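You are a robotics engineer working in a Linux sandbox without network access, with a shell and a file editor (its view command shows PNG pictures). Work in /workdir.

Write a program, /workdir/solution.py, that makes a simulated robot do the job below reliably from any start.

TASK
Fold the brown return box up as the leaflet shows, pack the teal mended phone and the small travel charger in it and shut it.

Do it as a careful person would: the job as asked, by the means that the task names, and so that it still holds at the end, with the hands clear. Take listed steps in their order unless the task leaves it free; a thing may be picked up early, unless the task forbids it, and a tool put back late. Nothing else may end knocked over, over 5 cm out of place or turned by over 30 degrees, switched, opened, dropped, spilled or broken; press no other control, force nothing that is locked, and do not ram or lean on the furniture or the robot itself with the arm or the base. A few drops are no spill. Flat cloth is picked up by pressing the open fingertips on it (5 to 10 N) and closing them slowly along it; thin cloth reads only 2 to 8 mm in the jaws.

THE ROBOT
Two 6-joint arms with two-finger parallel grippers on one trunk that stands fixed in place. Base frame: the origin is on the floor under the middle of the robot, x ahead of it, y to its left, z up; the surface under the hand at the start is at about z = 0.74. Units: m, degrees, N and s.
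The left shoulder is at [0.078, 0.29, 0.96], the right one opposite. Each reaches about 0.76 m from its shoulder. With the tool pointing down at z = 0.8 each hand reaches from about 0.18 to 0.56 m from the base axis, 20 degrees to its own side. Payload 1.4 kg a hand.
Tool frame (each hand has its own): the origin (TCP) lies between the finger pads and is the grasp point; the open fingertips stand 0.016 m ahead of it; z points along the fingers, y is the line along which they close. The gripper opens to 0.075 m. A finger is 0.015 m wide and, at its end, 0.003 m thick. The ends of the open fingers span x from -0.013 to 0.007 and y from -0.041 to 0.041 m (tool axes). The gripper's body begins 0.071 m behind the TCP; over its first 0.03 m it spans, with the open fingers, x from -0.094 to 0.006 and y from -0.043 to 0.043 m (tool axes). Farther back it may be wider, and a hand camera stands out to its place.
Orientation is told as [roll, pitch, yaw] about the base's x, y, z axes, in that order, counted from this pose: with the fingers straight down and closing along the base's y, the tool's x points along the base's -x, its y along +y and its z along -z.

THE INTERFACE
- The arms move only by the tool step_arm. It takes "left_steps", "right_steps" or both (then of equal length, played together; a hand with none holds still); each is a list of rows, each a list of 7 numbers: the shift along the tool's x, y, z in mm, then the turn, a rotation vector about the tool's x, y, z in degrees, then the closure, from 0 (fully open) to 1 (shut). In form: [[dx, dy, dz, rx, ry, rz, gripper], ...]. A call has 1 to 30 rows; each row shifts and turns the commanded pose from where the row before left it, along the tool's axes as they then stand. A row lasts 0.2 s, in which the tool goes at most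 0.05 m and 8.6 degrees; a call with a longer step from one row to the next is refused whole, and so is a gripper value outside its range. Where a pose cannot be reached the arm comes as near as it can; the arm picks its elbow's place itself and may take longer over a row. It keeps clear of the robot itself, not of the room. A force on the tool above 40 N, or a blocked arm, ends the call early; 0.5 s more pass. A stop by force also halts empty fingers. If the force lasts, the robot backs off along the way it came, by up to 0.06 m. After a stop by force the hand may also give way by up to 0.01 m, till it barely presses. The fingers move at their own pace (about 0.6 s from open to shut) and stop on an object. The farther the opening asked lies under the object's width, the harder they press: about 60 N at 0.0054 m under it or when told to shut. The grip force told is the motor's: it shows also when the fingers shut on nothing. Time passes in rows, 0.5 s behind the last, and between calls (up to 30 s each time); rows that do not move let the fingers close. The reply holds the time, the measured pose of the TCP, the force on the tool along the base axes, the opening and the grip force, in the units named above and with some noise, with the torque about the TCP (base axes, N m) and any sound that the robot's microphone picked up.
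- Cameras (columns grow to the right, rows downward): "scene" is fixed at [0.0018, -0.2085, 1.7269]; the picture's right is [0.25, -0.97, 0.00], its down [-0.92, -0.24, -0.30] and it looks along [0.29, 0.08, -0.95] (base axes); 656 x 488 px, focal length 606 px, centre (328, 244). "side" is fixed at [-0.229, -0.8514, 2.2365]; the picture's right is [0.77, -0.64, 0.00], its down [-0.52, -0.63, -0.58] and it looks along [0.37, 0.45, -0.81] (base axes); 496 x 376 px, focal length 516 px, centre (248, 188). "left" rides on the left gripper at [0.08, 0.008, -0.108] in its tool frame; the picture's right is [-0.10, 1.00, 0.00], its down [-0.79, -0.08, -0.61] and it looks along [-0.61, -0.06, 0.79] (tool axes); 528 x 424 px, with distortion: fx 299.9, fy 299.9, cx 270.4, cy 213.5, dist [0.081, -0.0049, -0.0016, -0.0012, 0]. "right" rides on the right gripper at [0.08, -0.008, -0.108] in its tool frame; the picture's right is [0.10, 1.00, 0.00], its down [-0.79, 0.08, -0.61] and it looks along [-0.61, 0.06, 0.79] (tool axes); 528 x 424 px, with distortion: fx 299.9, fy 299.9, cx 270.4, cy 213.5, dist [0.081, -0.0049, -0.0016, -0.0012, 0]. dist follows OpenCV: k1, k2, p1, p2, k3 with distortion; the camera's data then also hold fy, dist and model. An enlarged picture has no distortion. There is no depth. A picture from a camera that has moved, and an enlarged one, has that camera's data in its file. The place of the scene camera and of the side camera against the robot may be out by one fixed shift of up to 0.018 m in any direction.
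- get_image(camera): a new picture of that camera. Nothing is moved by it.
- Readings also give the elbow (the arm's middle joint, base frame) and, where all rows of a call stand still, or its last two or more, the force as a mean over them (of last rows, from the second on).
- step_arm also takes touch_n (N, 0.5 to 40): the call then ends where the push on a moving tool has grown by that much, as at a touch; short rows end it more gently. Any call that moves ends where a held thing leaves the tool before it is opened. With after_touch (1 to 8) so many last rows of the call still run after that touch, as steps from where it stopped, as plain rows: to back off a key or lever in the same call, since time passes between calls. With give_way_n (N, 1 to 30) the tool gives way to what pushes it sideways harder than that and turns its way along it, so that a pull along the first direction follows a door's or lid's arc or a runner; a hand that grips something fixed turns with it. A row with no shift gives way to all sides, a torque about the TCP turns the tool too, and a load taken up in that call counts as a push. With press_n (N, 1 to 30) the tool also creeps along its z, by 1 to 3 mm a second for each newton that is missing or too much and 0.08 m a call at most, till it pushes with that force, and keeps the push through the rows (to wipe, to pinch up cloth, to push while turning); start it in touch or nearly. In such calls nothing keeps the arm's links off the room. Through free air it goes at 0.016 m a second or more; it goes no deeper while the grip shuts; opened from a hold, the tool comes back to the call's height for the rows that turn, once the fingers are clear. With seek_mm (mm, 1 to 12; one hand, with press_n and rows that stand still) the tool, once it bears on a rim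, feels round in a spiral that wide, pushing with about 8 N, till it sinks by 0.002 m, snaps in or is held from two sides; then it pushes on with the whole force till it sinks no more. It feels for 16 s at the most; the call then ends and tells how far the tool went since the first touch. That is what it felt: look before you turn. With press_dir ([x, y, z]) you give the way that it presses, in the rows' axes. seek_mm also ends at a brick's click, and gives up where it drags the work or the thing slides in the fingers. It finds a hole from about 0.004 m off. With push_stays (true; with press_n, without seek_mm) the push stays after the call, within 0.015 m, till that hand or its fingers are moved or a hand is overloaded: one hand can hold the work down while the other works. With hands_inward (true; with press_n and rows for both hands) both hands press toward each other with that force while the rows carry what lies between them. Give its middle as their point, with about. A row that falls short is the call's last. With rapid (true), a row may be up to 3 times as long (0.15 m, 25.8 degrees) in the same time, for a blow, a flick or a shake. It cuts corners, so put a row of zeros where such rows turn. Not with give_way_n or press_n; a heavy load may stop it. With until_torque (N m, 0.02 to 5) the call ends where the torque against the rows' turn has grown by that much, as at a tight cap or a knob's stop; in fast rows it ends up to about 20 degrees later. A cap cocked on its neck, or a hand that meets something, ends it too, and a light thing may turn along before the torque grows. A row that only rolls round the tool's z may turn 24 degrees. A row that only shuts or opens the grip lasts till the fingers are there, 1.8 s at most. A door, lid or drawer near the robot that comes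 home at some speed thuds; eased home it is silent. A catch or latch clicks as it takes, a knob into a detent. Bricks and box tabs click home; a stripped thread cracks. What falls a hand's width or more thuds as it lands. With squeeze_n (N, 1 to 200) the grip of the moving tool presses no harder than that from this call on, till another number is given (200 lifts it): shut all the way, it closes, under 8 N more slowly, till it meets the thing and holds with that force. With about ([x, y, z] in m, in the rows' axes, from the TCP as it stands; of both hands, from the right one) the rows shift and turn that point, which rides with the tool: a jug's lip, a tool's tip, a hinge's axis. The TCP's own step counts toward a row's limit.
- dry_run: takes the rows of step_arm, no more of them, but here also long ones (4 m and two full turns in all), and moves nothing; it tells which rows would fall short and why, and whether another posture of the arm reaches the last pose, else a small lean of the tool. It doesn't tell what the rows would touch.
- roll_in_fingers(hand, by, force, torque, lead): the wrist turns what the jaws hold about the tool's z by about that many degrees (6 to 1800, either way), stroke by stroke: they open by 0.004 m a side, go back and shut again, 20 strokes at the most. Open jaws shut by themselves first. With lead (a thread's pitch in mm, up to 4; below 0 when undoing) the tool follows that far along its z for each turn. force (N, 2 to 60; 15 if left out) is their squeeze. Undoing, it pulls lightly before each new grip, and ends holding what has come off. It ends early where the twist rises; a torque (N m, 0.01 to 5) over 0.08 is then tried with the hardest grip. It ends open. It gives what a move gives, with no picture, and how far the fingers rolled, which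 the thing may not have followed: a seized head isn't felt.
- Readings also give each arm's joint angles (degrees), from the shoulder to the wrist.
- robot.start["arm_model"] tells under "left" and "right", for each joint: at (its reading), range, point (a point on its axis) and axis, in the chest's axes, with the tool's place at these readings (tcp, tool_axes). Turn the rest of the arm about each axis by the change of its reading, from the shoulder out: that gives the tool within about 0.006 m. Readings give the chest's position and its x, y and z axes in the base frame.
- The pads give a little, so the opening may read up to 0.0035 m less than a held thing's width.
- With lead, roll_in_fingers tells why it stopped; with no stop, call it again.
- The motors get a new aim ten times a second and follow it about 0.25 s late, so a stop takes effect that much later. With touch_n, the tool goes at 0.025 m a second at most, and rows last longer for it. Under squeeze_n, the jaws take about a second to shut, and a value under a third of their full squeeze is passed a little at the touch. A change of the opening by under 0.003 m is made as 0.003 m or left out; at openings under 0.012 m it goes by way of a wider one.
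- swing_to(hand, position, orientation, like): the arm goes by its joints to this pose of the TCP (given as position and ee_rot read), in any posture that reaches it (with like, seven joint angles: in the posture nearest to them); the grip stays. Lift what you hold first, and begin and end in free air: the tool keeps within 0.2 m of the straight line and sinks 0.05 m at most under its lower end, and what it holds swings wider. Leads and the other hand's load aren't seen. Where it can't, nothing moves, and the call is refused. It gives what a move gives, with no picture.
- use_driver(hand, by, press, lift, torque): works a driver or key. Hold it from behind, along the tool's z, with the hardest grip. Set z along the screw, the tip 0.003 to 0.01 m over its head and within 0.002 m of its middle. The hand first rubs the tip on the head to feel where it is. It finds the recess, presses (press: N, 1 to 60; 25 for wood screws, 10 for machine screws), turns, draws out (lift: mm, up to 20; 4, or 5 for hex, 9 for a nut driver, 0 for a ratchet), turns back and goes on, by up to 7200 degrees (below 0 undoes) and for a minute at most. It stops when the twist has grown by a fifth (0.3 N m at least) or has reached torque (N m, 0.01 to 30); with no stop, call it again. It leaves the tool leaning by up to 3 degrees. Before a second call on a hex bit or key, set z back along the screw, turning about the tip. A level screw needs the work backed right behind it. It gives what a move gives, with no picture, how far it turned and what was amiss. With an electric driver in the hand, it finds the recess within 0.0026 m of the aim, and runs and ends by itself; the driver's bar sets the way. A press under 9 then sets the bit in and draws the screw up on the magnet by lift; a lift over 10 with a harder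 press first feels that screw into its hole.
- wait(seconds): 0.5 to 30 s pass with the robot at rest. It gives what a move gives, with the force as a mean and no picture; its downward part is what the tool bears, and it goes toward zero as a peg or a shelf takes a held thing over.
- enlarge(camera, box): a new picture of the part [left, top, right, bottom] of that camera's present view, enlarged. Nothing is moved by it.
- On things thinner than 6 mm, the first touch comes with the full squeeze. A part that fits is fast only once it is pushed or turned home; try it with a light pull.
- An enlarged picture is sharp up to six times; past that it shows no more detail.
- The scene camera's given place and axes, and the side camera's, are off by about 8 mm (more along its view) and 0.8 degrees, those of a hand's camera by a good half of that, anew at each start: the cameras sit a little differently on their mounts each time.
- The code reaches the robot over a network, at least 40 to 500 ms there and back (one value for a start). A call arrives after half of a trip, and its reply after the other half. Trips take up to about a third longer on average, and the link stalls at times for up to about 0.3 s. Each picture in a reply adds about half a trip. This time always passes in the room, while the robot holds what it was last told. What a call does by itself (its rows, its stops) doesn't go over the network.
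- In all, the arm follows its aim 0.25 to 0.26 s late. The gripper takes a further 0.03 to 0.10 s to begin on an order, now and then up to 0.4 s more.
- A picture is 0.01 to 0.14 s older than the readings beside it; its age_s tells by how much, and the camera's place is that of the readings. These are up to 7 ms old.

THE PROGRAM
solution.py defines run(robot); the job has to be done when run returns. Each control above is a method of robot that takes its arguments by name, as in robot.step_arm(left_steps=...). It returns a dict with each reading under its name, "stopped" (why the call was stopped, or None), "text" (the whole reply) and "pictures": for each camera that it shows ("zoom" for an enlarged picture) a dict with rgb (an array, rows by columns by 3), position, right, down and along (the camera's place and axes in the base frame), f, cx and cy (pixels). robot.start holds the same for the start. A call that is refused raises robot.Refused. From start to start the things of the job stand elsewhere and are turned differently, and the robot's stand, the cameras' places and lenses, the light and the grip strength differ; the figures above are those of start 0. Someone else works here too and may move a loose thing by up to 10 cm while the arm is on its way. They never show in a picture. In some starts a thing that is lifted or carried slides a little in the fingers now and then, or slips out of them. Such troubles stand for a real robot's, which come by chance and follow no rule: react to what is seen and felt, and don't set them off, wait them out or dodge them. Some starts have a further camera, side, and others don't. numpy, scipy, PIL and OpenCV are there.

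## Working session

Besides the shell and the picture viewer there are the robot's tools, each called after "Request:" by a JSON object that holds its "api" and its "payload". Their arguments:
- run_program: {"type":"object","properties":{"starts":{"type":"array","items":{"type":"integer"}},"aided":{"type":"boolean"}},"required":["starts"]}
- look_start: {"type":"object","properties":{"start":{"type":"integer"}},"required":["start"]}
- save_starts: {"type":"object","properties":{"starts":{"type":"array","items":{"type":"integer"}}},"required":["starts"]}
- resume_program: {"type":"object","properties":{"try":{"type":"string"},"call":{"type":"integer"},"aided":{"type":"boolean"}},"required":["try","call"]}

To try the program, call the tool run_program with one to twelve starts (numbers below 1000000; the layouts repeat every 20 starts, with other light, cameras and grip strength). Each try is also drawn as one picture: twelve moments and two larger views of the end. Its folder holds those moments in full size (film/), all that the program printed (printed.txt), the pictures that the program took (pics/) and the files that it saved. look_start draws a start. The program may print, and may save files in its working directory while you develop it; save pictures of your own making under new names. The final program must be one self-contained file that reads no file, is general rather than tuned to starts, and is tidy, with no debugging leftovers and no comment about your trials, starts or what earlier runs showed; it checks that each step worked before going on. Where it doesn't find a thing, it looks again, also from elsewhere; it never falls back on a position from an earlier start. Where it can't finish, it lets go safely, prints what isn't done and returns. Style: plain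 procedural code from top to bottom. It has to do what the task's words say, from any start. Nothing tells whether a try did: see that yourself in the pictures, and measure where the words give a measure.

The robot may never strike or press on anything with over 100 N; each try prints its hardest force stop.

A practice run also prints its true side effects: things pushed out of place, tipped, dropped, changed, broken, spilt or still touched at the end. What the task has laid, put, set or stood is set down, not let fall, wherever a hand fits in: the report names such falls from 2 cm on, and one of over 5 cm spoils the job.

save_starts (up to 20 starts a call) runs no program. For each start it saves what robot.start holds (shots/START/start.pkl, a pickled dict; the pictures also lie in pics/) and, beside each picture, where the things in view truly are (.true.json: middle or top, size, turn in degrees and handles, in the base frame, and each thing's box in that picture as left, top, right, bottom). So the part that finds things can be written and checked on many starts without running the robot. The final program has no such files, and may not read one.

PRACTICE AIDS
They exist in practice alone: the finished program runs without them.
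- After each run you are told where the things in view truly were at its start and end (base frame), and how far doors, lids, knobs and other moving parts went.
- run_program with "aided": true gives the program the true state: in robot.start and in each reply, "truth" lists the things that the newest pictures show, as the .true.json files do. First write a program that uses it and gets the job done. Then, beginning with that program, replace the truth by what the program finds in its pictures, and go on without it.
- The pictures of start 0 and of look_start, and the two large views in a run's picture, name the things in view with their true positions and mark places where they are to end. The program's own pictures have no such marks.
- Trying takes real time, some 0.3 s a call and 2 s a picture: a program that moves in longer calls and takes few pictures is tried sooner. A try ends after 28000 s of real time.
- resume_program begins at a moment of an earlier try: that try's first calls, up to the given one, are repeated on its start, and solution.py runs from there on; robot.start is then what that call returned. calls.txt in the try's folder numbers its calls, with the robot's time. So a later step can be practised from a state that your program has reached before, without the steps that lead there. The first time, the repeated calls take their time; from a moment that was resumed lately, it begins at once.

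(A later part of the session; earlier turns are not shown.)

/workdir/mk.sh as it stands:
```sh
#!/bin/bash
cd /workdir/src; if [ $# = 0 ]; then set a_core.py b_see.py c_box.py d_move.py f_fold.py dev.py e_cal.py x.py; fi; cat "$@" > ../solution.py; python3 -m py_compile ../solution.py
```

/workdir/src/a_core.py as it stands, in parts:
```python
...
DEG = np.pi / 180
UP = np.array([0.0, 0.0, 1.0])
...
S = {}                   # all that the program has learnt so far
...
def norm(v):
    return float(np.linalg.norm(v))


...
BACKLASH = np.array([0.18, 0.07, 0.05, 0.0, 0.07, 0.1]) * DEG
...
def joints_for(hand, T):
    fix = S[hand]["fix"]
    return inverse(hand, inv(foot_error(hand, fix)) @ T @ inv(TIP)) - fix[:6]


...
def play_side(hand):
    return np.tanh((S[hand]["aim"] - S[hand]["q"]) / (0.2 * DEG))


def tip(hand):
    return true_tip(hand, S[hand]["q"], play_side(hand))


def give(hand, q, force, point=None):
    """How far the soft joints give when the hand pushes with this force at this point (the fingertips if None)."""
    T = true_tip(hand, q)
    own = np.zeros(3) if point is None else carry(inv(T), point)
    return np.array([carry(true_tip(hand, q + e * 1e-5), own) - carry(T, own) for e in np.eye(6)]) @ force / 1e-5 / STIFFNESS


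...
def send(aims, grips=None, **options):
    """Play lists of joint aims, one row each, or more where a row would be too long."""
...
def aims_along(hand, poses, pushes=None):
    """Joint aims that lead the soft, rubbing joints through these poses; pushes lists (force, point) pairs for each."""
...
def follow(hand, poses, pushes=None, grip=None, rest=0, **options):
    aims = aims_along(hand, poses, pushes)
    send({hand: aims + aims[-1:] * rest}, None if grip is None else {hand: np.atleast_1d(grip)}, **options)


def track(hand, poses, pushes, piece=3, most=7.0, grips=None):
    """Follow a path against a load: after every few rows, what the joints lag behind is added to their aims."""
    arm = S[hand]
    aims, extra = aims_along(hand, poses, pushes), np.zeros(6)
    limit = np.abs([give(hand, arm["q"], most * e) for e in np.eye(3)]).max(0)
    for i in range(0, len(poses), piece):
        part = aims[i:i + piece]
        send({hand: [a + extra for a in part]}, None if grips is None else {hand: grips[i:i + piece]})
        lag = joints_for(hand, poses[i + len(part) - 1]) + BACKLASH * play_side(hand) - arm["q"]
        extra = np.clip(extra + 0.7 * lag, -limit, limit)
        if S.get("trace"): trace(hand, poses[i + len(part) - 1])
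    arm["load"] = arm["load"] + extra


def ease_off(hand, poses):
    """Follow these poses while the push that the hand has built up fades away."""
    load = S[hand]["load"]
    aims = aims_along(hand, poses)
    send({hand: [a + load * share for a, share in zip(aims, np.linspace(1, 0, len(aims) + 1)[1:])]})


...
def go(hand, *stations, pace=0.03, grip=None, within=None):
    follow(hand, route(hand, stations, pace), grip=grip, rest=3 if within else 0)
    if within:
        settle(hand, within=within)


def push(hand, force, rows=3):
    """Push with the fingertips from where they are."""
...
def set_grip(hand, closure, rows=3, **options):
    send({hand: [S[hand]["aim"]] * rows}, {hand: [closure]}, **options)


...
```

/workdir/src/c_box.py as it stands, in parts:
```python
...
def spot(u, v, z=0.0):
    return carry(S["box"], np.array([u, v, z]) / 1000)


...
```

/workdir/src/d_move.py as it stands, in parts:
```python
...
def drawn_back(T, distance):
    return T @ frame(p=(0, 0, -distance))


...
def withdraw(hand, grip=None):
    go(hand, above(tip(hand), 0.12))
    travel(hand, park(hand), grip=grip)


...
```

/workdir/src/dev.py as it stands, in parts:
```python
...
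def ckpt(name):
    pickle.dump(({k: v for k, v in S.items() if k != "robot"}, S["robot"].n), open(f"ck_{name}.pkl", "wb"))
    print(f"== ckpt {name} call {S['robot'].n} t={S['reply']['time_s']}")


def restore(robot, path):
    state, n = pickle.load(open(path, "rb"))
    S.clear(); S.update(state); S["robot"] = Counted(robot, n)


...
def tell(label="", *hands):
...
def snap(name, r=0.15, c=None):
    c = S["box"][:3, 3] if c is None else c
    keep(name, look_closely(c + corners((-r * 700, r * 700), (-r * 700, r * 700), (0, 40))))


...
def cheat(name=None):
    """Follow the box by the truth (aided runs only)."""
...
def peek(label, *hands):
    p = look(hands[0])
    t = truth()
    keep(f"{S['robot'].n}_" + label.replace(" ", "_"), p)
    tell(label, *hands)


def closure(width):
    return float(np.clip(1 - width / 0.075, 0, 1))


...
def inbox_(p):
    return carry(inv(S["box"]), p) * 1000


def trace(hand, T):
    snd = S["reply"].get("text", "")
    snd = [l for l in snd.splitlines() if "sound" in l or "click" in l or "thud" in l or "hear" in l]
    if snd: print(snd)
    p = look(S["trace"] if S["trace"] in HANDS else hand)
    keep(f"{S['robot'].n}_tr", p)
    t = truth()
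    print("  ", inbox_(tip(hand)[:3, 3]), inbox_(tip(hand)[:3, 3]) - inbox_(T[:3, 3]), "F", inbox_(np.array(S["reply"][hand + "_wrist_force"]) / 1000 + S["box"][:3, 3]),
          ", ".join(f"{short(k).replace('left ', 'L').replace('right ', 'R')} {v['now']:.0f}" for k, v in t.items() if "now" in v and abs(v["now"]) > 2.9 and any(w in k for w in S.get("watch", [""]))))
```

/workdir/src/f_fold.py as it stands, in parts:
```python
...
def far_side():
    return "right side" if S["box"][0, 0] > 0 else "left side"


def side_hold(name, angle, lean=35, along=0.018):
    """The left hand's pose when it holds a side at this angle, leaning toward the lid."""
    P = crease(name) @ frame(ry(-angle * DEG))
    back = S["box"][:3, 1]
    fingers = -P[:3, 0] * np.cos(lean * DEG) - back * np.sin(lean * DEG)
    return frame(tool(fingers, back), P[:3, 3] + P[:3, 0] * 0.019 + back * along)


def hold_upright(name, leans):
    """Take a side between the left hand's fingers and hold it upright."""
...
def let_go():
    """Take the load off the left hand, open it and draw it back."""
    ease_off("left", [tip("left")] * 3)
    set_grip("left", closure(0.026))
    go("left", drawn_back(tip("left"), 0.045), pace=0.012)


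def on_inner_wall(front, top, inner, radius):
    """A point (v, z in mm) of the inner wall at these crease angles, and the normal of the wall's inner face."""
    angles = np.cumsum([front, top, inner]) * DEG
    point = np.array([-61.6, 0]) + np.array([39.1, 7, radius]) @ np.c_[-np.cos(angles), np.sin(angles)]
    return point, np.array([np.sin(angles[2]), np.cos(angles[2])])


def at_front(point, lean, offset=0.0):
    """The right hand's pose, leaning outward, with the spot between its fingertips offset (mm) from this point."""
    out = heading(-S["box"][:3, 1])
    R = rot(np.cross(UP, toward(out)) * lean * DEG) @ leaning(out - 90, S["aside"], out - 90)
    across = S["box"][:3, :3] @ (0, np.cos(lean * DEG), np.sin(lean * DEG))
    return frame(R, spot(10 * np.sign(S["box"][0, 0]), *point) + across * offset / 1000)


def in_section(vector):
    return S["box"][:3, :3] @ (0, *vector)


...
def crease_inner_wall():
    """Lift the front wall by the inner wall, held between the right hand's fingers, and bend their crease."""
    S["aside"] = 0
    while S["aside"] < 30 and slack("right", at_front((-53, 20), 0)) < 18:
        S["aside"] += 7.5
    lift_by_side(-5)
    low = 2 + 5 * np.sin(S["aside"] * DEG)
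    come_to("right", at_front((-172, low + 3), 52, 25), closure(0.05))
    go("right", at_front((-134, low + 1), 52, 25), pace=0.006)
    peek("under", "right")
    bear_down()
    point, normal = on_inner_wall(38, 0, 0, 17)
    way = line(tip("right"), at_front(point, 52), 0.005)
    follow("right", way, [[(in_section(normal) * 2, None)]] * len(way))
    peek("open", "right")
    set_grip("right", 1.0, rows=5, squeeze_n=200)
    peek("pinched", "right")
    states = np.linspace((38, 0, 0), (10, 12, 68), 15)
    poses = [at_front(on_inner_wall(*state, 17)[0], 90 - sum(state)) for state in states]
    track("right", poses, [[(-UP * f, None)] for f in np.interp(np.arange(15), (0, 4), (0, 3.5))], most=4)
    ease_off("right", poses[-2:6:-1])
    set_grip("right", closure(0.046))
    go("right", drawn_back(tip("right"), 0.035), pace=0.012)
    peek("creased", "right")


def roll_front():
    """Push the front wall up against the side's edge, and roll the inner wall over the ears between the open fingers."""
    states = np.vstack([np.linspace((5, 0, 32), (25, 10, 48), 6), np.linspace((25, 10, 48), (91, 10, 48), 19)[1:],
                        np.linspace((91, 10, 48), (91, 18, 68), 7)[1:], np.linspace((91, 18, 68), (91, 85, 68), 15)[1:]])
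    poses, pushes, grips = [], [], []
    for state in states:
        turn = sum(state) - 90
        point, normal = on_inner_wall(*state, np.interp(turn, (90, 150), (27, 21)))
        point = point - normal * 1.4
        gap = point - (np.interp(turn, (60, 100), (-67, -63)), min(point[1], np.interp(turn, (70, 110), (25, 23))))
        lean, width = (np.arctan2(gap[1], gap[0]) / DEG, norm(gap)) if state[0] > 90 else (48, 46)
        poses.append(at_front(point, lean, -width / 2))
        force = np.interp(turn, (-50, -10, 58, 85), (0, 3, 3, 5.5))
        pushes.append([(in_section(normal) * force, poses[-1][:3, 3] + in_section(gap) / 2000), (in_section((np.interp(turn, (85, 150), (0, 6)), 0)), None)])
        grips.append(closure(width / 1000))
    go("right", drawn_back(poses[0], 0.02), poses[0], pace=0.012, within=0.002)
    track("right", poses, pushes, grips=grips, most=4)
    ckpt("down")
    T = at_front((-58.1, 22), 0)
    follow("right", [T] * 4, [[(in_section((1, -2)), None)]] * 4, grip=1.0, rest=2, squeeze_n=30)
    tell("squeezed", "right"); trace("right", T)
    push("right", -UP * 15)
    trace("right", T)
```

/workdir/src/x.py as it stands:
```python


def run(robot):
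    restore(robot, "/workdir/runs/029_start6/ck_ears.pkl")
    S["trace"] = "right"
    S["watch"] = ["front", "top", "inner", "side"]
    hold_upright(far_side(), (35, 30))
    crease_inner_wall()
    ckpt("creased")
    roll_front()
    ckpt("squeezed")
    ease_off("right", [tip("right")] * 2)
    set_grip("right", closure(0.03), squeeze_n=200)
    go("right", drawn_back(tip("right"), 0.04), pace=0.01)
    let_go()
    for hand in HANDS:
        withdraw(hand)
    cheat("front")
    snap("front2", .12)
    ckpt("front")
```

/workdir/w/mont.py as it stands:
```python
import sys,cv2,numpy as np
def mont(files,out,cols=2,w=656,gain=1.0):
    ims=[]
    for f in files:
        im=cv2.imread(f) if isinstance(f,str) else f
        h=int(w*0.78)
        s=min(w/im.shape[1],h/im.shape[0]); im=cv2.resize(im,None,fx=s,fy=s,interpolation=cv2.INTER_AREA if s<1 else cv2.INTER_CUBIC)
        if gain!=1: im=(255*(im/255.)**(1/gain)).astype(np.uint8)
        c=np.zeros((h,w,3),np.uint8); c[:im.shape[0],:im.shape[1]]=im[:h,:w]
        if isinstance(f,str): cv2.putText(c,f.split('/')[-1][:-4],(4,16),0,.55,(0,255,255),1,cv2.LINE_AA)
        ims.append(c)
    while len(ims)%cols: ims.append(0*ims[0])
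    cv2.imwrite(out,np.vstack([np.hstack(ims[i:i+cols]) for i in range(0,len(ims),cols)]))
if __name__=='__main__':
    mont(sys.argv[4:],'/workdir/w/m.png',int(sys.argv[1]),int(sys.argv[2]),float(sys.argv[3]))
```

```bash
cd /workdir && python3 - <<'E'
s=open('src/f_fold.py').read()
s=s.replace("np.linspace((5, 0, 32), (25, 10, 48), 6)","np.linspace((8, 0, 28), (25, 10, 48), 6)")
s=s.replace("if state[0] > 90 else (48, 46)","if state[0] > 90 else (48, min(46, (point[1] - 8) / np.sin(48 * DEG)))")
s=s.replace('''    go("right", drawn_back(poses[0], 0.02), poses[0], pace=0.012, within=0.002)
''','''    go("right", drawn_back(poses[0], 0.045), drawn_back(poses[0], 0.02), pace=0.012, grip=grips[0])
    go("right", poses[0], pace=0.008, within=0.002)
''')
open('src/f_fold.py','w').write(s)
s=open('src/x.py').read()
s=s.replace('029_start6/ck_ears','035_start6/ck_creased').replace('''    hold_upright(far_side(), (35, 30))
    crease_inner_wall()
    ckpt("creased")
''','')
open('src/x.py','w').write(s)
E
./mk.sh
```

```text
(no output)
```

Request:
{"api": "resume_program", "payload": {"try": "035_start6", "call": 294, "aided": true}}

```text
start 6: the program crashed; ended at 471 s after 35 calls; force stops 0; side effects: return box front is still touched; return box roll is still touched; return box right side is still touched; return box inner is still touched; picture: runs/036_start6/film.png
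truly, at the start (base frame, m): brown return box middle [0.405, 0.143, 0.747], turned -92.0 degrees; teal mended phone middle [0.484, -0.181, 0.754], turned -107.0 degrees; brown return box inside top [0.407, 0.143, 0.749], turned -92.0 degrees; small travel charger middle [0.29, -0.237, 0.757], turned 96.0 degrees; brown return box left front ear middle [0.327, 0.247, 0.747], turned to -0.0 degrees (shut 90.0, open 0.0); brown return box left side middle [0.409, 0.244, 0.747], turned to -0.0 degrees (shut 90.0, open 0.0); brown return box inner wall middle [0.278, 0.148, 0.747], turned to 0.0 degrees (shut 90.0, open 0.0); brown return box left back ear middle [0.489, 0.241, 0.747], turned to 0.0 degrees (shut 90.0, open 0.0); brown return box wall top middle [0.301, 0.147, 0.747], turned to 0.0 degrees (shut 90.0, open 0.0); brown return box front wall middle [0.324, 0.146, 0.747], turned to -0.0 degrees (shut 90.0, open 0.0)
truly, at the end (base frame, m): brown return box middle [0.347, 0.144, 0.747], turned 2.0 degrees; teal mended phone middle [0.484, -0.181, 0.754], turned -107.0 degrees; brown return box inside top [0.347, 0.145, 0.749], turned 2.0 degrees; small travel charger middle [0.29, -0.237, 0.757], turned 96.0 degrees; brown return box front wall middle [0.349, 0.081, 0.767], turned to 87.7 degrees (shut 90.0, open 0.0); brown return box wall top middle [0.349, 0.08, 0.79], turned to -4.1 degrees (shut 90.0, open 0.0); brown return box right side middle [0.429, 0.146, 0.767], turned to 90.2 degrees (shut 90.0, open 0.0); brown return box inner wall middle [0.349, 0.081, 0.812], turned to 9.8 degrees (shut 90.0, open 0.0); brown return box right back ear middle [0.405, 0.208, 0.767], turned to 78.9 degrees (shut 90.0, open 0.0); brown return box right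 front ear middle [0.406, 0.087, 0.767], turned to 89.4 degrees (shut 90.0, open 0.0); brown return box left front ear middle [0.282, 0.082, 0.775], turned to 88.5 degrees (shut 90.0, open 0.0); brown return box back wall middle [0.344, 0.225, 0.747], turned to -0.0 degrees (shut 90.0, open 0.0); brown return box left side middle [0.258, 0.141, 0.765], turned to 66.0 degrees (shut 90.0, open 0.0); brown return box right lid wing middle [0.433, 0.306, 0.747], turned to 0.1 degrees (shut 90.0, open 0.0); brown return box left back ear middle [0.271, 0.213, 0.772], turned to 50.4 degrees (shut 90.0, open 0.0); brown return box lid middle [0.342, 0.301, 0.747], turned to -0.1 degrees (shut 90.0, open 0.0)
truly, parts that move: brown return box left front ear turns from 90 (shut) to 0 (open) degrees: -0 at the start, -0 to 89.1 on the way, 88.5 at the end; brown return box left side turns from 90 (shut) to 0 (open) degrees: -0 at the start, -0 to 66 on the way, 66 at the end; brown return box inner wall turns from 90 (shut) to 0 (open) degrees: 0 at the start, 0 to 67.5 on the way, 9.8 at the end; brown return box left back ear turns from 90 (shut) to 0 (open) degrees: 0 at the start, 0 to 50.4 on the way, 50.4 at the end; brown return box wall top turns from 90 (shut) to 0 (open) degrees: 0 at the start, -4.1 to 14.8 on the way, -4.1 at the end; brown return box front wall turns from 90 (shut) to 0 (open) degrees: -0 at the start, -0 to 89.1 on the way, 87.7 at the end; brown return box lid flap turns from 90 (shut) to 0 (open) degrees: -0 at the start, -0 to -0 on the way, -0 at the end; brown return box left lid wing turns from 90 (shut) to 0 (open) degrees: 1.3 at the start, 1.3 to 1.3 on the way, 1.3 at the end
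2, Rfront ear 81, Lfront ear 83, Lside 66
   [  7.3 -85.7  31.8] [ -2.7 -21.  -15.7] F [ -2.2 -13.2   3.6] inner 35, Rside 90, front 23, Rfront ear 81, Lfront ear 83, Lside 66
   [  1.4 -58.   27.3] [ -8.6  -6.  -15.8] F [ 0.4 -5.  -0.1] front 43, Rside 91, inner 33, Rfront ear 87, Lfront ear 83, Lside 66
   [  2.4 -57.1  23.2] [ -7.6  -7.4 -16.8] F [-0.2 -2.8 -2.5] front 44, Rside 92, inner 33, Rfront ear 88, Lfront ear 83, Lside 66
   [  2.6 -58.8  18.6] [ -7.4 -10.8 -17.7] F [-2.8 -4.1 -0.4] front 45, Rside 92, inner 33, Rfront ear 88, Lfront ear 83, Lside 66
   [  2.4 -59.4  15.8] [ -7.6 -12.2 -16.5] F [-1.9 -4.9 -1.9] front 51, Rside 92, inner 33, Rfront ear 88, Lfront ear 83, Lside 66
   [  2.5 -54.9  17.1] [ -7.5  -6.8 -11.6] F [-3.3 -4.  -0.5] front 64, Rside 92, inner 33, Rfront ear 89, Lfront ear 83, Lside 66
   [  3.  -52.9  16.6] [-7.  -3.3 -9.2] F [-2.5 -5.  -0.3] front 75, Rside 92, inner 33, Rfront ear 89, Lfront ear 83, Lside 66
   [  3.9 -54.   16.5] [-6.1 -2.3 -7. ] F [-4.  -7.2 -2.5] front 83, Rside 92, inner 33, Rfront ear 89, Lfront ear 86, Lside 66
   [  3.7 -54.6  16.4] [-6.3 -1.4 -4.9] F [-2.8 -4.1 -0.1] front 85, Rside 92, inner 32, Rfront ear 89, Lfront ear 87, Lside 66
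== ckpt down call 326 t=467.2
squeezed rtip [  2.4 -62.2  13.3] w 2.2 F [-0.3 -0.4  4.4] box [0.347, 0.144, 0.747] 2.0 tilt 0 | top -4, front 89, Rside 90, inner 10, Rback ear 79, Rfront ear 90, Lfront ear 89, Lside 66, Lback ear 50 
   [  2.4 -62.2  13.3] [-7.6 -4.1 -8.7] F [-0.3 -0.4  4.4] top -4, front 89, Rside 90, inner 10, Rfront ear 90, Lfront ear 89, Lside 66
Traceback (most recent call last):
  File "solution.py", line 1259, in run
    roll_front()
    ~~~~~~~~~~^^
  File "solution.py", line 1110, in roll_front
    push("right", -UP * 15)
    ~~~~^^^^^^^^^^^^^^^^^^^
  File "solution.py", line 314, in push
    send({hand: list(np.linspace(arm["aim"], aim, rows + 1)[1:])})
    ~~~~^^^^^^^^^^^^^^^^^^^^^^^^^^^^^^^^^^^^^^^^^^^^^^^^^^^^^^^^^^
  File "solution.py", line 226, in send
    raise GiveUp(str((reply["stopped"], {k: v for k, v in reply.items() if "out of reach" in k})))
<run_path>.GiveUp: (None, {'right hand out of reach, approached as far as the arm can': 'row 3 (row 3: the arm would meet the other arm; short by 0.01 m and 1.0 degrees)'})
```

```bash
cd /workdir && head -n 8 runs/036_start6/printed.txt | cut -c1-190; python3 w/mont.py 3 520 1.3 $(ls runs/036_start6/p_*_tr.png | sed -n '1p;2p;3p;5p;6p;7p')
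```

```text
   [   6.7 -135.5   16.6] [-3.3 -1.3 -4.1] F [ 0.8 -1.  -2.5] inner 35, Rside 90, front 18, Rfront ear 80, Lfront ear 83, Lside 66
   [   7.4 -123.6   27.7] [-2.6 -0.8 -2.3] F [-1.1 -2.7 -1.6] Rside 89, inner 51, top 7, front 28, Rfront ear 82, Lfront ear 83, Lside 66
   [  12.2 -108.5   43.6] [2.2 4.5 5.6] F [-0.  -1.  -1.2] Rside 90, inner 37, front 14, Rfront ear 80, Lfront ear 83, Lside 66
   [   9.7 -102.4   43.9] [-0.3 -0.6  0. ] F [-0.3 -1.9 -1.1] inner 37, Rside 90, front 18, Rfront ear 80, Lfront ear 83, Lside 66
   [  9.1 -96.7  39.7] [-0.9 -6.9 -7.7] F [-1.4 -3.5  1.2] inner 40, Rside 90, top 4, front 19, Rfront ear 80, Lfront ear 83, Lside 66
   [  8.6 -91.   35.3] [ -1.4 -13.8 -13.4] F [-3.  -6.6  1.1] inner 39, Rside 90, top 3, front 22, Rfront ear 81, Lfront ear 83, Lside 66
   [  7.3 -85.7  31.8] [ -2.7 -21.  -15.7] F [ -2.2 -13.2   3.6] inner 35, Rside 90, front 23, Rfront ear 81, Lfront ear 83, Lside 66
   [  1.4 -58.   27.3] [ -8.6  -6.  -15.8] F [ 0.4 -5.  -0.1] front 43, Rside 91, inner 33, Rfront ear 87, Lfront ear 83, Lside 66
```

View /workdir/w/m.png

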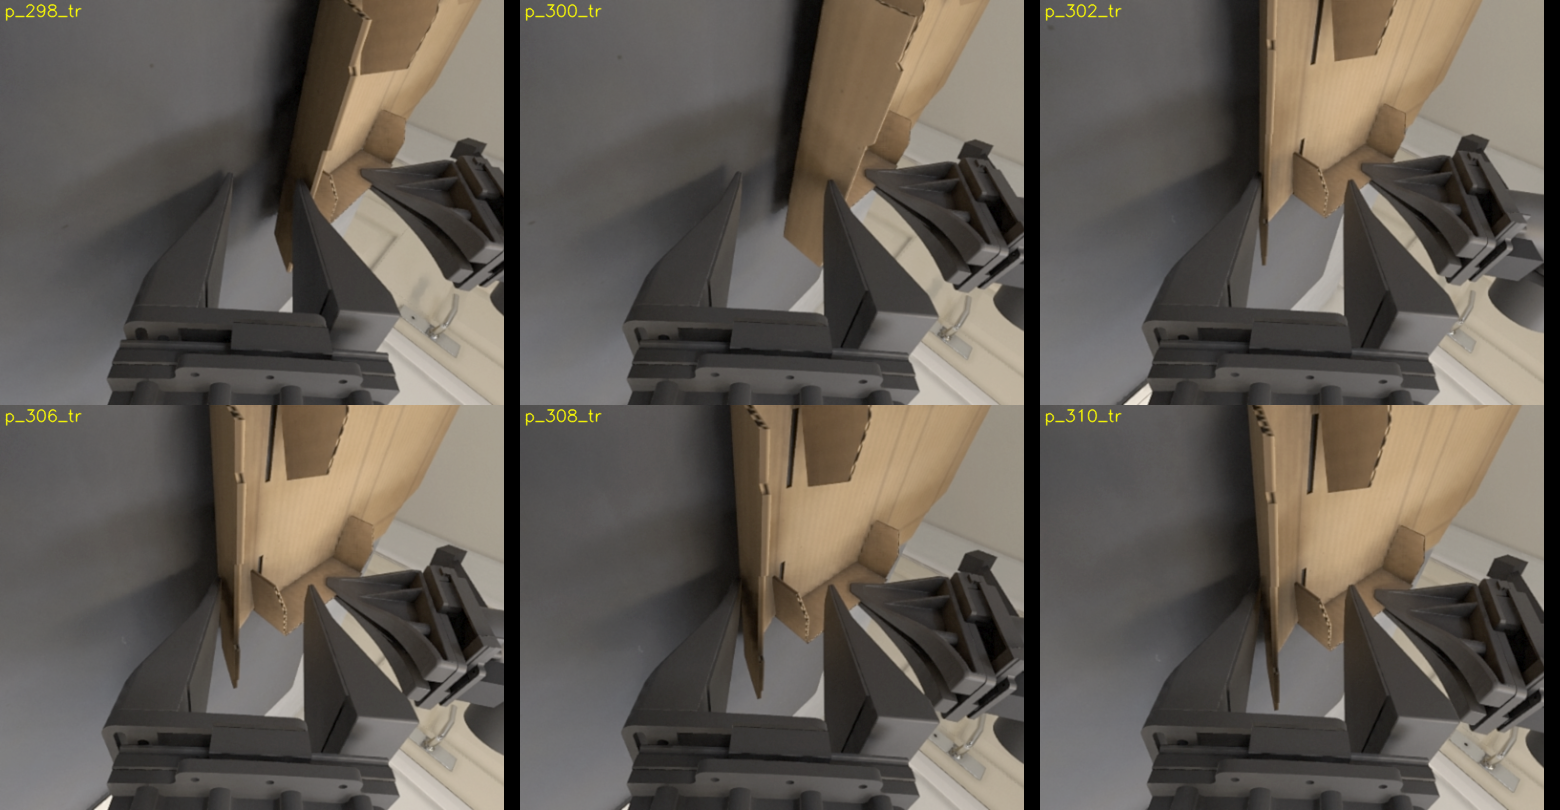

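```bash
cd /workdir && python3 - <<'E'
s=open('src/f_fold.py').read()
s=s.replace('''    ease_off("right", poses[-2:6:-1])
    set_grip("right", closure(0.046))
''','''    states = np.linspace((10, 12, 68), (86, 0, 4), 13)[1:]
    poses = [at_front(on_inner_wall(*state, 17)[0], 90 - sum(state)) for state in states]
    follow("right", poses, [[(in_section((np.sin(f * DEG), np.cos(f * DEG))) * np.interp(f, (10, 35, 86), (-2, 3, 5)), None)] for f in states[:, 0]])
    peek("carried", "right")
    ease_off("right", poses[-2:5:-1])
    set_grip("right", closure(0.046))
''')
s=s.replace("np.linspace((8, 0, 28), (25, 10, 48), 6), np.linspace((25, 10, 48), (91, 10, 48), 19)[1:],","np.linspace((38, 0, 28), (91, 8, 46), 17),")
s=s.replace("np.linspace((91, 10, 48), (91, 18, 68), 7)","np.linspace((91, 8, 46), (91, 18, 68), 7)")
s=s.replace("np.interp(turn, (90, 150), (27, 21))","np.interp(turn, (0, 90, 150), (17, 22, 21))")
s=s.replace("(48, min(46, (point[1] - 8) / np.sin(48 * DEG)))","(48, 40)")
s=s.replace("np.interp(turn, (-50, -10, 58, 85), (0, 3, 3, 5.5))","np.interp(turn, (-10, 55, 85), (0, 4, 7))")
s=s.replace("(np.interp(turn, (60, 100), (-67, -63)), min(point[1], np.interp(turn, (70, 110), (25, 23))))","(np.interp(turn, (60, 100), (-68, -63)), min(point[1], np.interp(turn, (55, 110), (28, 23))))")
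s=s.replace("spot(10 * np.sign(S[\"box\"][0, 0]), *point)","spot(0, *point)")
s=s.replace("lean=35, along=0.018","lean=35, along=0.027")
s=s.replace('''    S["aside"] = 0
''','''    S["aside"] = 15
''')
s=s.replace('''    push("right", -UP * 15)
''','''    let_go()
    withdraw("left")
    push("right", -UP * 15)
''')
open('src/f_fold.py','w').write(s)
open('src/x.py','w').write('''

def run(robot):
    restore(robot, "/workdir/runs/029_start6/ck_ears.pkl")
    S["watch"] = ["front", "top", "inner", "side"]
    hold_upright(far_side(), (35, 30))
    crease_inner_wall()
    ckpt("creased")
    S["trace"] = "right"
    roll_front()
    ckpt("squeezed")
    ease_off("right", [tip("right")] * 2)
    set_grip("right", closure(0.03), squeeze_n=200)
    go("right", drawn_back(tip("right"), 0.04), pace=0.01)
    withdraw("right")
    cheat("front")
    snap("front2", .12)
    ckpt("front")
''')
E
./mk.sh
```

```text
(no output)
```

Request:
{"api": "resume_program", "payload": {"try": "029_start6", "call": 251, "aided": true}}

```text
start 6: the program crashed; ended at 476 s after 78 calls; force stops 0; side effects: return box inner is still touched; picture: runs/037_start6/film.png
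truly, at the start (base frame, m): brown return box middle [0.405, 0.143, 0.747], turned -92.0 degrees; teal mended phone middle [0.484, -0.181, 0.754], turned -107.0 degrees; brown return box inside top [0.407, 0.143, 0.749], turned -92.0 degrees; small travel charger middle [0.29, -0.237, 0.757], turned 96.0 degrees; brown return box left front ear middle [0.327, 0.247, 0.747], turned to -0.0 degrees (shut 90.0, open 0.0); brown return box left side middle [0.409, 0.244, 0.747], turned to -0.0 degrees (shut 90.0, open 0.0); brown return box inner wall middle [0.278, 0.148, 0.747], turned to 0.0 degrees (shut 90.0, open 0.0); brown return box left back ear middle [0.489, 0.241, 0.747], turned to 0.0 degrees (shut 90.0, open 0.0); brown return box wall top middle [0.301, 0.147, 0.747], turned to 0.0 degrees (shut 90.0, open 0.0); brown return box front wall middle [0.324, 0.146, 0.747], turned to -0.0 degrees (shut 90.0, open 0.0)
truly, at the end (base frame, m): brown return box middle [0.345, 0.144, 0.747], turned 2.0 degrees; teal mended phone middle [0.484, -0.181, 0.754], turned -107.0 degrees; brown return box inside top [0.344, 0.146, 0.749], turned 2.0 degrees; small travel charger middle [0.29, -0.237, 0.757], turned 96.0 degrees; brown return box inner wall middle [0.346, 0.105, 0.793], turned to 71.4 degrees (shut 90.0, open 0.0); brown return box wall top middle [0.347, 0.085, 0.79], turned to 17.6 degrees (shut 90.0, open 0.0); brown return box right back ear middle [0.402, 0.209, 0.767], turned to 78.9 degrees (shut 90.0, open 0.0); brown return box front wall middle [0.347, 0.083, 0.767], turned to 91.6 degrees (shut 90.0, open 0.0); brown return box right side middle [0.426, 0.147, 0.767], turned to 88.9 degrees (shut 90.0, open 0.0); brown return box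 right front ear middle [0.405, 0.096, 0.767], turned to 109.0 degrees (shut 90.0, open 0.0); brown return box left front ear middle [0.282, 0.089, 0.773], turned to 101.6 degrees (shut 90.0, open 0.0); brown return box back wall middle [0.342, 0.226, 0.747], turned to -0.2 degrees (shut 90.0, open 0.0); brown return box left side middle [0.258, 0.141, 0.766], turned to 73.8 degrees (shut 90.0, open 0.0); brown return box right lid wing middle [0.43, 0.307, 0.747], turned to 0.1 degrees (shut 90.0, open 0.0); brown return box lid middle [0.339, 0.302, 0.747], turned to -0.1 degrees (shut 90.0, open 0.0); brown return box left back ear middle [0.272, 0.214, 0.771], turned to 50.4 degrees (shut 90.0, open 0.0)
truly, parts that move: brown return box left front ear turns from 90 (shut) to 0 (open) degrees: -0 at the start, -0 to 108.4 on the way, 101.6 at the end; brown return box left side turns from 90 (shut) to 0 (open) degrees: -0 at the start, -0 to 73.8 on the way, 73.8 at the end; brown return box inner wall turns from 90 (shut) to 0 (open) degrees: 0 at the start, 0 to 72.2 on the way, 71.4 at the end; brown return box left back ear turns from 90 (shut) to 0 (open) degrees: 0 at the start, 0 to 50.4 on the way, 50.4 at the end; brown return box wall top turns from 90 (shut) to 0 (open) degrees: 0 at the start, -2.5 to 17.7 on the way, 17.6 at the end; brown return box front wall turns from 90 (shut) to 0 (open) degrees: -0 at the start, -0 to 93 on the way, 91.6 at the end; brown return box lid flap turns from 90 (shut) to 0 (open) degrees: -0 at the start, -0 to -0 on the way, -0 at the end; brown return box left lid wing turns from 90 (shut) to 0 (open) degrees: 1.3 at the start, 1.3 to 1.3 on the way, 1.3 at the end
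.7] F [-2.  -8.3 12.7] top 13, inner 59, front 92, Rside 90, Lfront ear 102, Rfront ear 117, Lside 68
   [  1.7 -52.3  39. ] [ 1.7 -3.1  7.4] F [ -3.4 -10.3  15. ] top 14, inner 62, front 93, Rside 90, Lfront ear 104, Rfront ear 137, Lside 69
   [  2.4 -49.1  40.7] [ 2.4  0.5 12.3] F [-3.4 -8.3 16.9] top 16, inner 66, Rside 90, front 93, Lfront ear 107, Rfront ear 149, Lside 71
   [  2.4 -47.7  42.3] [ 2.4  3.1 16.9] F [-3.5 -8.6 17. ] top 17, inner 70, Rside 90, front 93, Lfront ear 108, Rfront ear 149, Lside 72
   [  2.7 -45.9  44.1] [ 2.7  6.6 21.3] F [-2.3 -5.1 15.5] inner 72, top 17, Rside 90, front 93, Lfront ear 108, Rfront ear 137, Lside 73
   [  1.9 -46.7  44. ] [ 1.9  6.6 22.7] F [-0.5 -1.3 19.9] inner 72, top 18, Rside 90, front 92, Lfront ear 108, Rfront ear 122, Lside 74
== ckpt down call 324 t=470.2
squeezed rtip [  4.4 -49.4  45.9] w 0.0 F [ 0.1 -1.2 14.5] box [0.344, 0.144, 0.747] 2.0 tilt 0 | inner 69, top 17, Rback ear 79, Rside 90, front 92, Rfront ear 109, Lfront ear 100, Lside 73, Lback ear 50 
   [  4.4 -49.4  45.9] [ 4.4  8.7 23.9] F [ 0.1 -1.2 14.5] inner 69, top 17, Rside 90, front 92, Rfront ear 109, Lfront ear 100, Lside 73
Traceback (most recent call last):
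  File "solution.py", line 1268, in run
    roll_front()
    ~~~~~~~~~~^^
  File "solution.py", line 1114, in roll_front
    let_go()
    ~~~~~~^^
  File "solution.py", line 1029, in let_go
    go("left", drawn_back(tip("left"), 0.045), pace=0.012)
    ~~^^^^^^^^^^^^^^^^^^^^^^^^^^^^^^^^^^^^^^^^^^^^^^^^^^^^
  File "solution.py", line 303, in go
    follow(hand, route(hand, stations, pace), grip=grip, rest=3 if within else 0)
    ~~~~~~^^^^^^^^^^^^^^^^^^^^^^^^^^^^^^^^^^^^^^^^^^^^^^^^^^^^^^^^^^^^^^^^^^^^^^^
  File "solution.py", line 260, in follow
    send({hand: aims + aims[-1:] * rest}, None if grip is None else {hand: np.atleast_1d(grip)}, **options)
    ~~~~^^^^^^^^^^^^^^^^^^^^^^^^^^^^^^^^^^^^^^^^^^^^^^^^^^^^^^^^^^^^^^^^^^^^^^^^^^^^^^^^^^^^^^^^^^^^^^^^^^^
  File "solution.py", line 226, in send
    raise GiveUp(str((reply["stopped"], {k: v for k, v in reply.items() if "out of reach" in k})))
<run_path>.GiveUp: (None, {'left hand out of reach, approached as far as the arm can': 'row 3 (row 3: the arm would meet the other arm; short by 0.01 m and 0.0 degrees)'})
```

```bash
cd /workdir && head -n 16 runs/037_start6/printed.txt | cut -c1-190
```

```text
under rtip [  -1.9 -118.5   23.4] w 50.3 F [-1.2 -0.4  1.6] box [0.343, 0.146, 0.755] 2.0 tilt 5 | Rback ear 79, Rside 89, Rfront ear 79, Lfront ear 83, back 1, lid 1, Lside 66, Lback ear 50
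open rtip [  -0.3 -112.1   38.4] w 50.4 F [ 0.2 -2.6 -2.9] box [0.342, 0.143, 0.748] 1.0 tilt 0 | inner 7, Rback ear 79, Rside 90, top 8, front 14, Rfront ear 79, Lfront ear 83, Lside 66, Lb
pinched rtip [  -1.4 -114.5   35.2] w 2.1 F [-1.1 -4.8 -0.4] box [0.342, 0.144, 0.748] 1.0 tilt 0 | inner 2, Rback ear 79, Rside 90, top 5, front 32, Rfront ear 84, Lfront ear 83, Lside 66, 
carried rtip [ -0.5 -62.7  64.8] w 2.1 F [ 0.  -6.7 -1.4] box [0.343, 0.144, 0.747] 2.0 tilt 0 | inner 6, Rback ear 79, Rside 90, top -2, front 87, Lfront ear 88, Rfront ear 89, Lside 66, Lb
creased rtip [-10.5 -89.   87.9] w 45.5 F [ 0.2 -0.9 -1.5] box [0.343, 0.143, 0.747] 2.0 tilt 0 | Rback ear 79, Rside 90, inner 27, top 1, front 42, Lfront ear 84, Rfront ear 86, Lside 66, L
== ckpt creased call 293 t=442.9
   [  -0.6 -115.8   32. ] [-0.6 -2.6 -1.8] F [-0.1 -1.6 -1.1] inner 27, Rside 90, front 47, Lfront ear 84, Rfront ear 86, Lside 66
   [  -0.4 -103.    39. ] [-0.4 -0.4 -0.9] F [ 0.1 -0.7 -1.9] inner 27, Rside 90, front 60, Lfront ear 84, Rfront ear 87, Lside 66
   [ -3.5 -90.9  43. ] [-3.5  0.1 -1.5] F [-0.9 -1.2 -0.3] inner 28, Rside 90, front 71, Lfront ear 84, Rfront ear 88, Lside 66
   [  1.  -75.9  49.1] [1.  2.5 2.6] F [-2.1 -2.1  2.4] inner 34, top 4, Rside 90, front 79, Lfront ear 85, Rfront ear 89, Lside 66
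   [  0.8 -65.   46.4] [0.8 0.8 0.6] F [-3.  -3.2  2.8] top 6, inner 39, Rside 90, front 87, Lfront ear 88, Rfront ear 89, Lside 66
   [  1.2 -58.1  43.2] [ 1.2 -2.8  0.8] F [ 1.1 -1.   1.7] top 7, inner 45, front 91, Rside 90, Rfront ear 90, Lfront ear 95, Lside 66
   [  1.5 -55.4  39.7] [ 1.5 -3.1  0.6] F [ 0.5 -2.6  5.2] top 11, inner 56, front 91, Rside 90, Rfront ear 93, Lfront ear 98, Lside 67
   [  1.1 -54.6  38.2] [ 1.1 -4.6  2.7] F [-2.  -8.3 12.7] top 13, inner 59, front 92, Rside 90, Lfront ear 102, Rfront ear 117, Lside 68
   [  1.7 -52.3  39. ] [ 1.7 -3.1  7.4] F [ -3.4 -10.3  15. ] top 14, inner 62, front 93, Rside 90, Lfront ear 104, Rfront ear 137, Lside 69
   [  2.4 -49.1  40.7] [ 2.4  0.5 12.3] F [-3.4 -8.3 16.9] top 16, inner 66, Rside 90, front 93, Lfront ear 107, Rfront ear 149, Lside 71
```

```bash
cd /workdir && ls runs | tail -n 3 && python3 w/mont.py 3 520 1.3 $(ls runs/037_start6/p_*_tr.png | sed -n '6p;7p;8p;9p;11p;13p')
```

```text
035_start6
036_start6
037_start6
```

View /workdir/w/m.png

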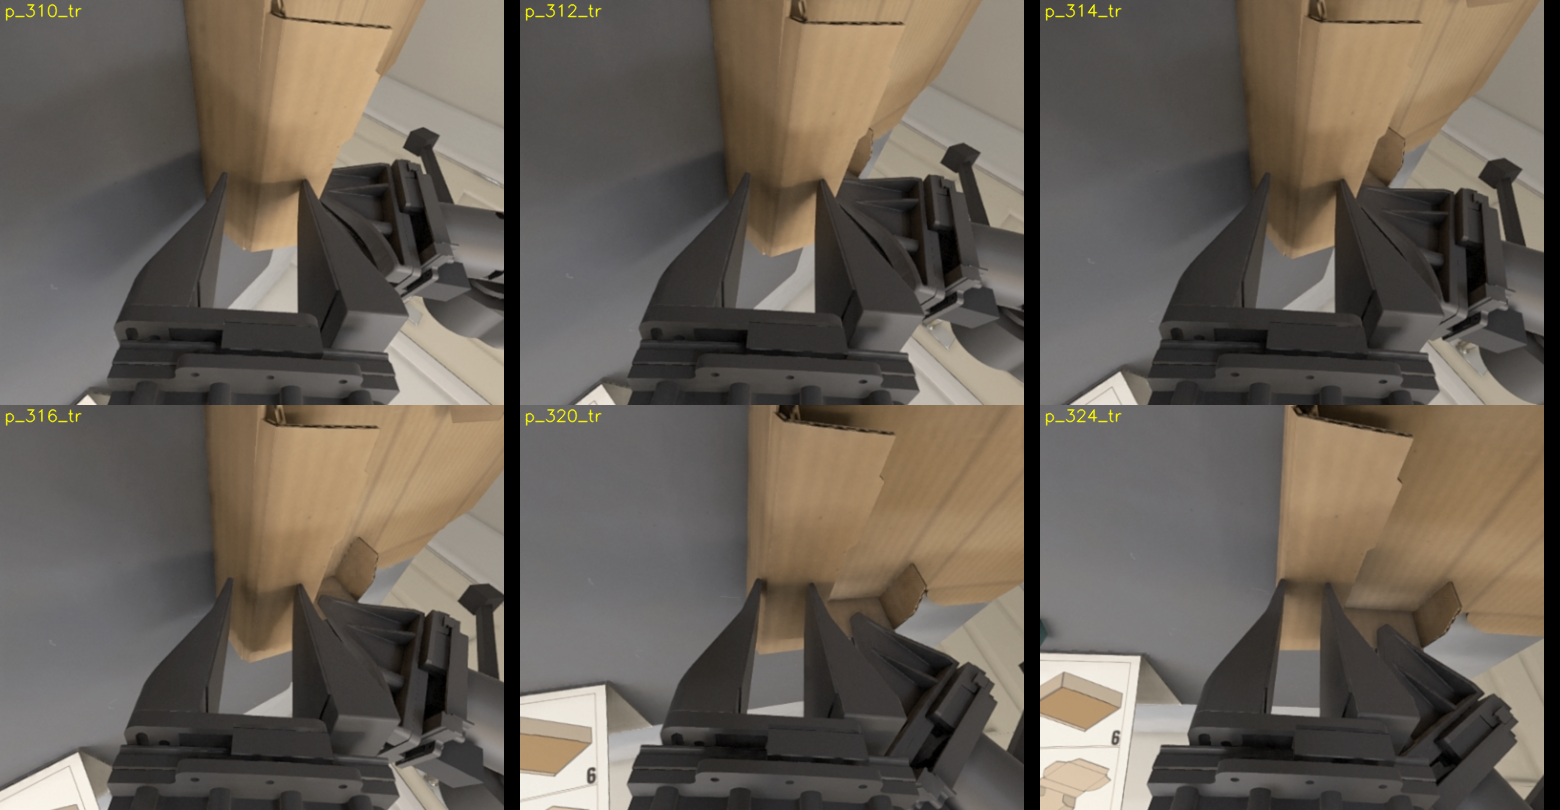

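```bash
cd /workdir && python3 - <<'E'
s=open('src/a_core.py').read()
i=s.index('def track('); j=s.index('def ease_off')
s=s[:i]+'''def track(hand, poses, pushes, piece=3, most=7.0, grips=None, behind=1.0):
    """Follow a path against a load: after every few rows, what the joints lag behind is added to their aims.
    Where the fingertips are farther behind than is allowed, the path waits for them."""
    arm = S[hand]
    aims, extra = aims_along(hand, poses, pushes), np.zeros(6)
    limit = np.abs([give(hand, arm["q"], most * e) for e in np.eye(3)]).max(0)
    for i in range(0, len(poses), piece):
        part = aims[i:i + piece]
        T = poses[i + len(part) - 1]
        for gain in (0.7, 1, 1, 1, 1):
            send({hand: [a + extra for a in part]}, None if grips is None else {hand: grips[i:i + piece][-len(part):]})
            extra = np.clip(extra + gain * (joints_for(hand, T) + BACKLASH * play_side(hand) - arm["q"]), -limit, limit)
            if S.get("trace"): trace(hand, T)
            if norm(tip(hand)[:3, 3] - T[:3, 3]) < behind:
                break
            part = part[-1:]
    arm["load"] = arm["load"] + extra


'''+s[j:]
open('src/a_core.py','w').write(s)
s=open('src/f_fold.py').read()
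s=s.replace("spot(0, *point) + across","spot(-30 * np.sign(S[\"box\"][0, 0]), *point) + across")
i=s.index('def roll_front')
s=s[:i]+'''def roll_front():
    """Push the front wall up against the side's edge, and roll the inner wall over the ears between the open fingers."""
    states = np.vstack([np.linspace((34, 0, 25), (91, 8, 44), 15), np.linspace((91, 8, 44), (91, 18, 68), 7)[1:],
                        np.linspace((91, 18, 68), (90, 80, 76), 13)[1:]])
    poses, pushes, grips = [], [], []
    for state in states:
        turn = sum(state) - 90
        point, normal = on_inner_wall(*state, np.interp(turn, (0, 90, 155), (23, 27, 24)))
        point = point - normal * 1.4
        gap = point - (np.interp(turn, (80, 110), (-68, -63)), min(point[1] - 2, np.interp(turn, (55, 110), (27, 21))))
        lean, width = (np.arctan2(gap[1], gap[0]) / DEG, norm(gap)) if turn > 53 else (48, 45)
        poses.append(at_front(point, lean, -width / 2))
        force = normal * np.interp(turn, (-10, 52, 86), (0, 3.5, 7))
        pushes.append([(in_section((force[0] if turn < 90 else np.interp(turn, (120, 160), (0, 3)), force[1])), None)])
        grips.append(closure(width / 1000))
    go("right", drawn_back(poses[0], 0.045), drawn_back(poses[0], 0.02), pace=0.012, grip=grips[0])
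    go("right", poses[0], pace=0.008, within=0.002)
    track("right", poses, pushes, grips=grips, most=6, behind=0.005)
    ckpt("down")
    T = at_front((-58.1, 20), 2)
    follow("right", [T] * 4, [[(in_section((2, -2)), None)]] * 4, grip=1.0, rest=2, squeeze_n=30)
    tell("squeezed", "right"); trace("right", T)
    let_go()
    withdraw("left")
    trace("right", T)
    push("right", -UP * 15)
    trace("right", T)
'''
open('src/f_fold.py','w').write(s)
s=open('src/x.py').read()
s=s.replace('029_start6/ck_ears','037_start6/ck_creased').replace('''    hold_upright(far_side(), (35, 30))
    crease_inner_wall()
    ckpt("creased")
''','')
open('src/x.py','w').write(s)
s=open('src/dev.py').read()
s=s.replace('''print("  ", inbox_(tip(hand)[:3, 3]),''','''print(f"w{S[hand]['width'] * 1000:.0f}", inbox_(tip(hand)[:3, 3]),''')
open('src/dev.py','w').write(s)
E
./mk.sh
```

```text
(no output)
```

Request:
{"api": "resume_program", "payload": {"try": "037_start6", "call": 293, "aided": true}}

```text
start 6: the program ran to its end; ended at 506 s after 74 calls; force stops 0; side effects: none; picture: runs/038_start6/film.png
truly, at the start (base frame, m): brown return box middle [0.405, 0.143, 0.747], turned -92.0 degrees; teal mended phone middle [0.484, -0.181, 0.754], turned -107.0 degrees; brown return box inside top [0.407, 0.143, 0.749], turned -92.0 degrees; small travel charger middle [0.29, -0.237, 0.757], turned 96.0 degrees; brown return box left front ear middle [0.327, 0.247, 0.747], turned to -0.0 degrees (shut 90.0, open 0.0); brown return box left side middle [0.409, 0.244, 0.747], turned to -0.0 degrees (shut 90.0, open 0.0); brown return box inner wall middle [0.278, 0.148, 0.747], turned to 0.0 degrees (shut 90.0, open 0.0); brown return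 box left back ear middle [0.489, 0.241, 0.747], turned to 0.0 degrees (shut 90.0, open 0.0); brown return box wall top middle [0.301, 0.147, 0.747], turned to 0.0 degrees (shut 90.0, open 0.0); brown return box front wall middle [0.324, 0.146, 0.747], turned to -0.0 degrees (shut 90.0, open 0.0)
truly, at the end (base frame, m): brown return box middle [0.342, 0.156, 0.747], turned -2.0 degrees; teal mended phone middle [0.484, -0.18, 0.754], turned -107.0 degrees; brown return box inside top [0.342, 0.157, 0.749], turned -2.0 degrees; small travel charger middle [0.29, -0.236, 0.757], turned 96.0 degrees; brown return box left lid wing middle [0.257, 0.319, 0.746], turned to 1.3 degrees (shut 90.0, open 0.0); brown return box lid flap middle [0.351, 0.384, 0.745], turned to -0.0 degrees (shut 90.0, open 0.0); brown return box lid middle [0.348, 0.313, 0.746], turned to -0.4 degrees (shut 90.0, open 0.0); brown return box left back ear middle [0.273, 0.231, 0.772], turned to 50.4 degrees (shut 90.0, open 0.0); brown return box back wall middle [0.345, 0.237, 0.747], turned to -0.7 degrees (shut 90.0, open 0.0); brown return box right lid wing middle [0.439, 0.312, 0.746], turned to 0.1 degrees (shut 90.0, open 0.0); brown return box left side middle [0.254, 0.159, 0.766], turned to 70.2 degrees (shut 90.0, open 0.0); brown return box right back ear middle [0.413, 0.216, 0.774], turned to 78.9 degrees (shut 90.0, open 0.0); brown return box left front ear middle [0.274, 0.097, 0.774], turned to 82.4 degrees (shut 90.0, open 0.0); brown return box right side middle [0.431, 0.152, 0.766], turned to 67.4 degrees (shut 90.0, open 0.0); brown return box inner wall middle [0.339, 0.075, 0.802], turned to 55.5 degrees (shut 90.0, open 0.0); brown return box front wall middle [0.339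, 0.083, 0.763], turned to 53.7 degrees (shut 90.0, open 0.0)
truly, parts that move: brown return box left front ear turns from 90 (shut) to 0 (open) degrees: -0 at the start, -0 to 108.2 on the way, 82.4 at the end; brown return box left side turns from 90 (shut) to 0 (open) degrees: -0 at the start, -0 to 80.1 on the way, 70.2 at the end; brown return box inner wall turns from 90 (shut) to 0 (open) degrees: 0 at the start, 0 to 96.4 on the way, 55.5 at the end; brown return box left back ear turns from 90 (shut) to 0 (open) degrees: 0 at the start, 0 to 50.4 on the way, 50.4 at the end; brown return box wall top turns from 90 (shut) to 0 (open) degrees: 0 at the start, -2.5 to 16.7 on the way, 4.1 at the end; brown return box front wall turns from 90 (shut) to 0 (open) degrees: -0 at the start, -0 to 93 on the way, 53.7 at the end; brown return box lid flap turns from 90 (shut) to 0 (open) degrees: -0 at the start, -0 to -0 on the way, -0 at the end; brown return box left lid wing turns from 90 (shut) to 0 (open) degrees: 1.3 at the start, 1.3 to 1.3 on the way, 1.3 at the end
5
w32 [-27.9 -44.8  35.6] [2.1 3.4 9.3] F [-2.8 -9.1 18.4] top 12, inner 82, Rside 90, Lfront ear 108, front 93, Rfront ear 155, Lside 76
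w32 [-28.  -44.8  35.1] [2.  3.5 8.8] F [-2.6 -8.7 19.3] top 12, inner 83, Rside 90, Lfront ear 108, front 93, Rfront ear 154, Lside 76
w30 [-28.3 -43.6  36.6] [ 1.7  6.8 13.9] F [-2.9 -9.7 17.8] top 8, inner 90, Rside 90, Lfront ear 107, front 93, Rfront ear 156, Lside 77
w29 [-28.  -44.4  36.8] [ 2.   6.  14.1] F [-3.4 -9.1 17. ] top 7, inner 92, Rside 90, Lfront ear 107, front 93, Rfront ear 156, Lside 78
w28 [-27.5 -44.8  36.4] [ 2.5  5.5 13.7] F [-4.2 -8.8 18. ] top 7, inner 93, Rside 90, Lfront ear 107, front 93, Rfront ear 152, Lside 79
w28 [-27.5 -45.   35.9] [ 2.5  5.3 13.2] F [-3. -7. 18.] top 7, inner 95, Rside 90, Lfront ear 106, front 93, Rfront ear 148, Lside 80
w28 [-28.4 -44.4  35.9] [ 1.6  5.9 13.2] F [-3.4 -7.8 20.7] top 7, inner 95, Rside 90, Lfront ear 106, front 93, Rfront ear 148, Lside 80
w20 [-27.3 -46.8  39. ] [ 2.7  6.5 21.1] F [-1.8 -4.8 16.7] top 6, inner 96, Rside 90, Lfront ear 106, front 93, Rfront ear 148, Lside 80
w20 [-26.3 -47.3  39.1] [ 3.7  6.  21.2] F [-0.9 -5.7 17.8] top 6, inner 96, Rside 90, Lfront ear 106, front 93, Rfront ear 148, Lside 80
w20 [-26.2 -47.2  39.3] [ 3.8  6.1 21.3] F [-3.5 -6.6 16.4] top 7, inner 96, Rside 90, Lfront ear 106, front 93, Rfront ear 148, Lside 80
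w20 [-26.3 -47.4  39. ] [ 3.7  5.9 21. ] F [-4.4 -9.6 13.5] top 7, inner 95, Rside 90, Lfront ear 106, front 93, Rfront ear 148, Lside 80
w20 [-26.2 -47.3  38.9] [ 3.8  6.1 20.9] F [-3.6 -8.9 14.7] top 7, Rside 90, inner 95, Lfront ear 106, front 93, Rfront ear 147, Lside 80
== ckpt down call 350 t=481.8
squeezed rtip [-24.7 -51.1  45.9] w 0.0 F [-1.  -4.5 11.9] box [0.345, 0.146, 0.747] 1.0 tilt 0 | Rback ear 79, top 11, Rside 90, inner 76, Lfront ear 95, front 92, Rfront ear 113, Lside 73, Lback ear 50 
w0 [-24.7 -51.1  45.9] [ 5.3  7.  25.9] F [-1.2 -4.5 11.9] top 11, inner 76, Rside 90, Lfront ear 95, front 92, Rfront ear 113, Lside 73
w0 [-23.  -42.8  45. ] [ 7.  15.3 25. ] F [-0.7 -3.1  9.3] inner 84, top 11, Lfront ear 98, front 92, Lside 75, Rfront ear 110, Rside 86
w0 [-24.4 -44.7  42.9] [ 5.6 13.4 22.9] F [ 1.2 -0.3 16.2] inner 86, top 10, Lfront ear 98, front 92, Lside 75, Rfront ear 110, Rside 85
== ckpt squeezed call 360 t=496.1
front box [0.342, 0.156, 0.747] -2.0 tilt 0 | Lwing 1, Lback ear 50, Lside 70, Rback ear 79, Lfront ear 82, Rside 67, inner 56, front 54 
== ckpt front call 367 t=505.8
```

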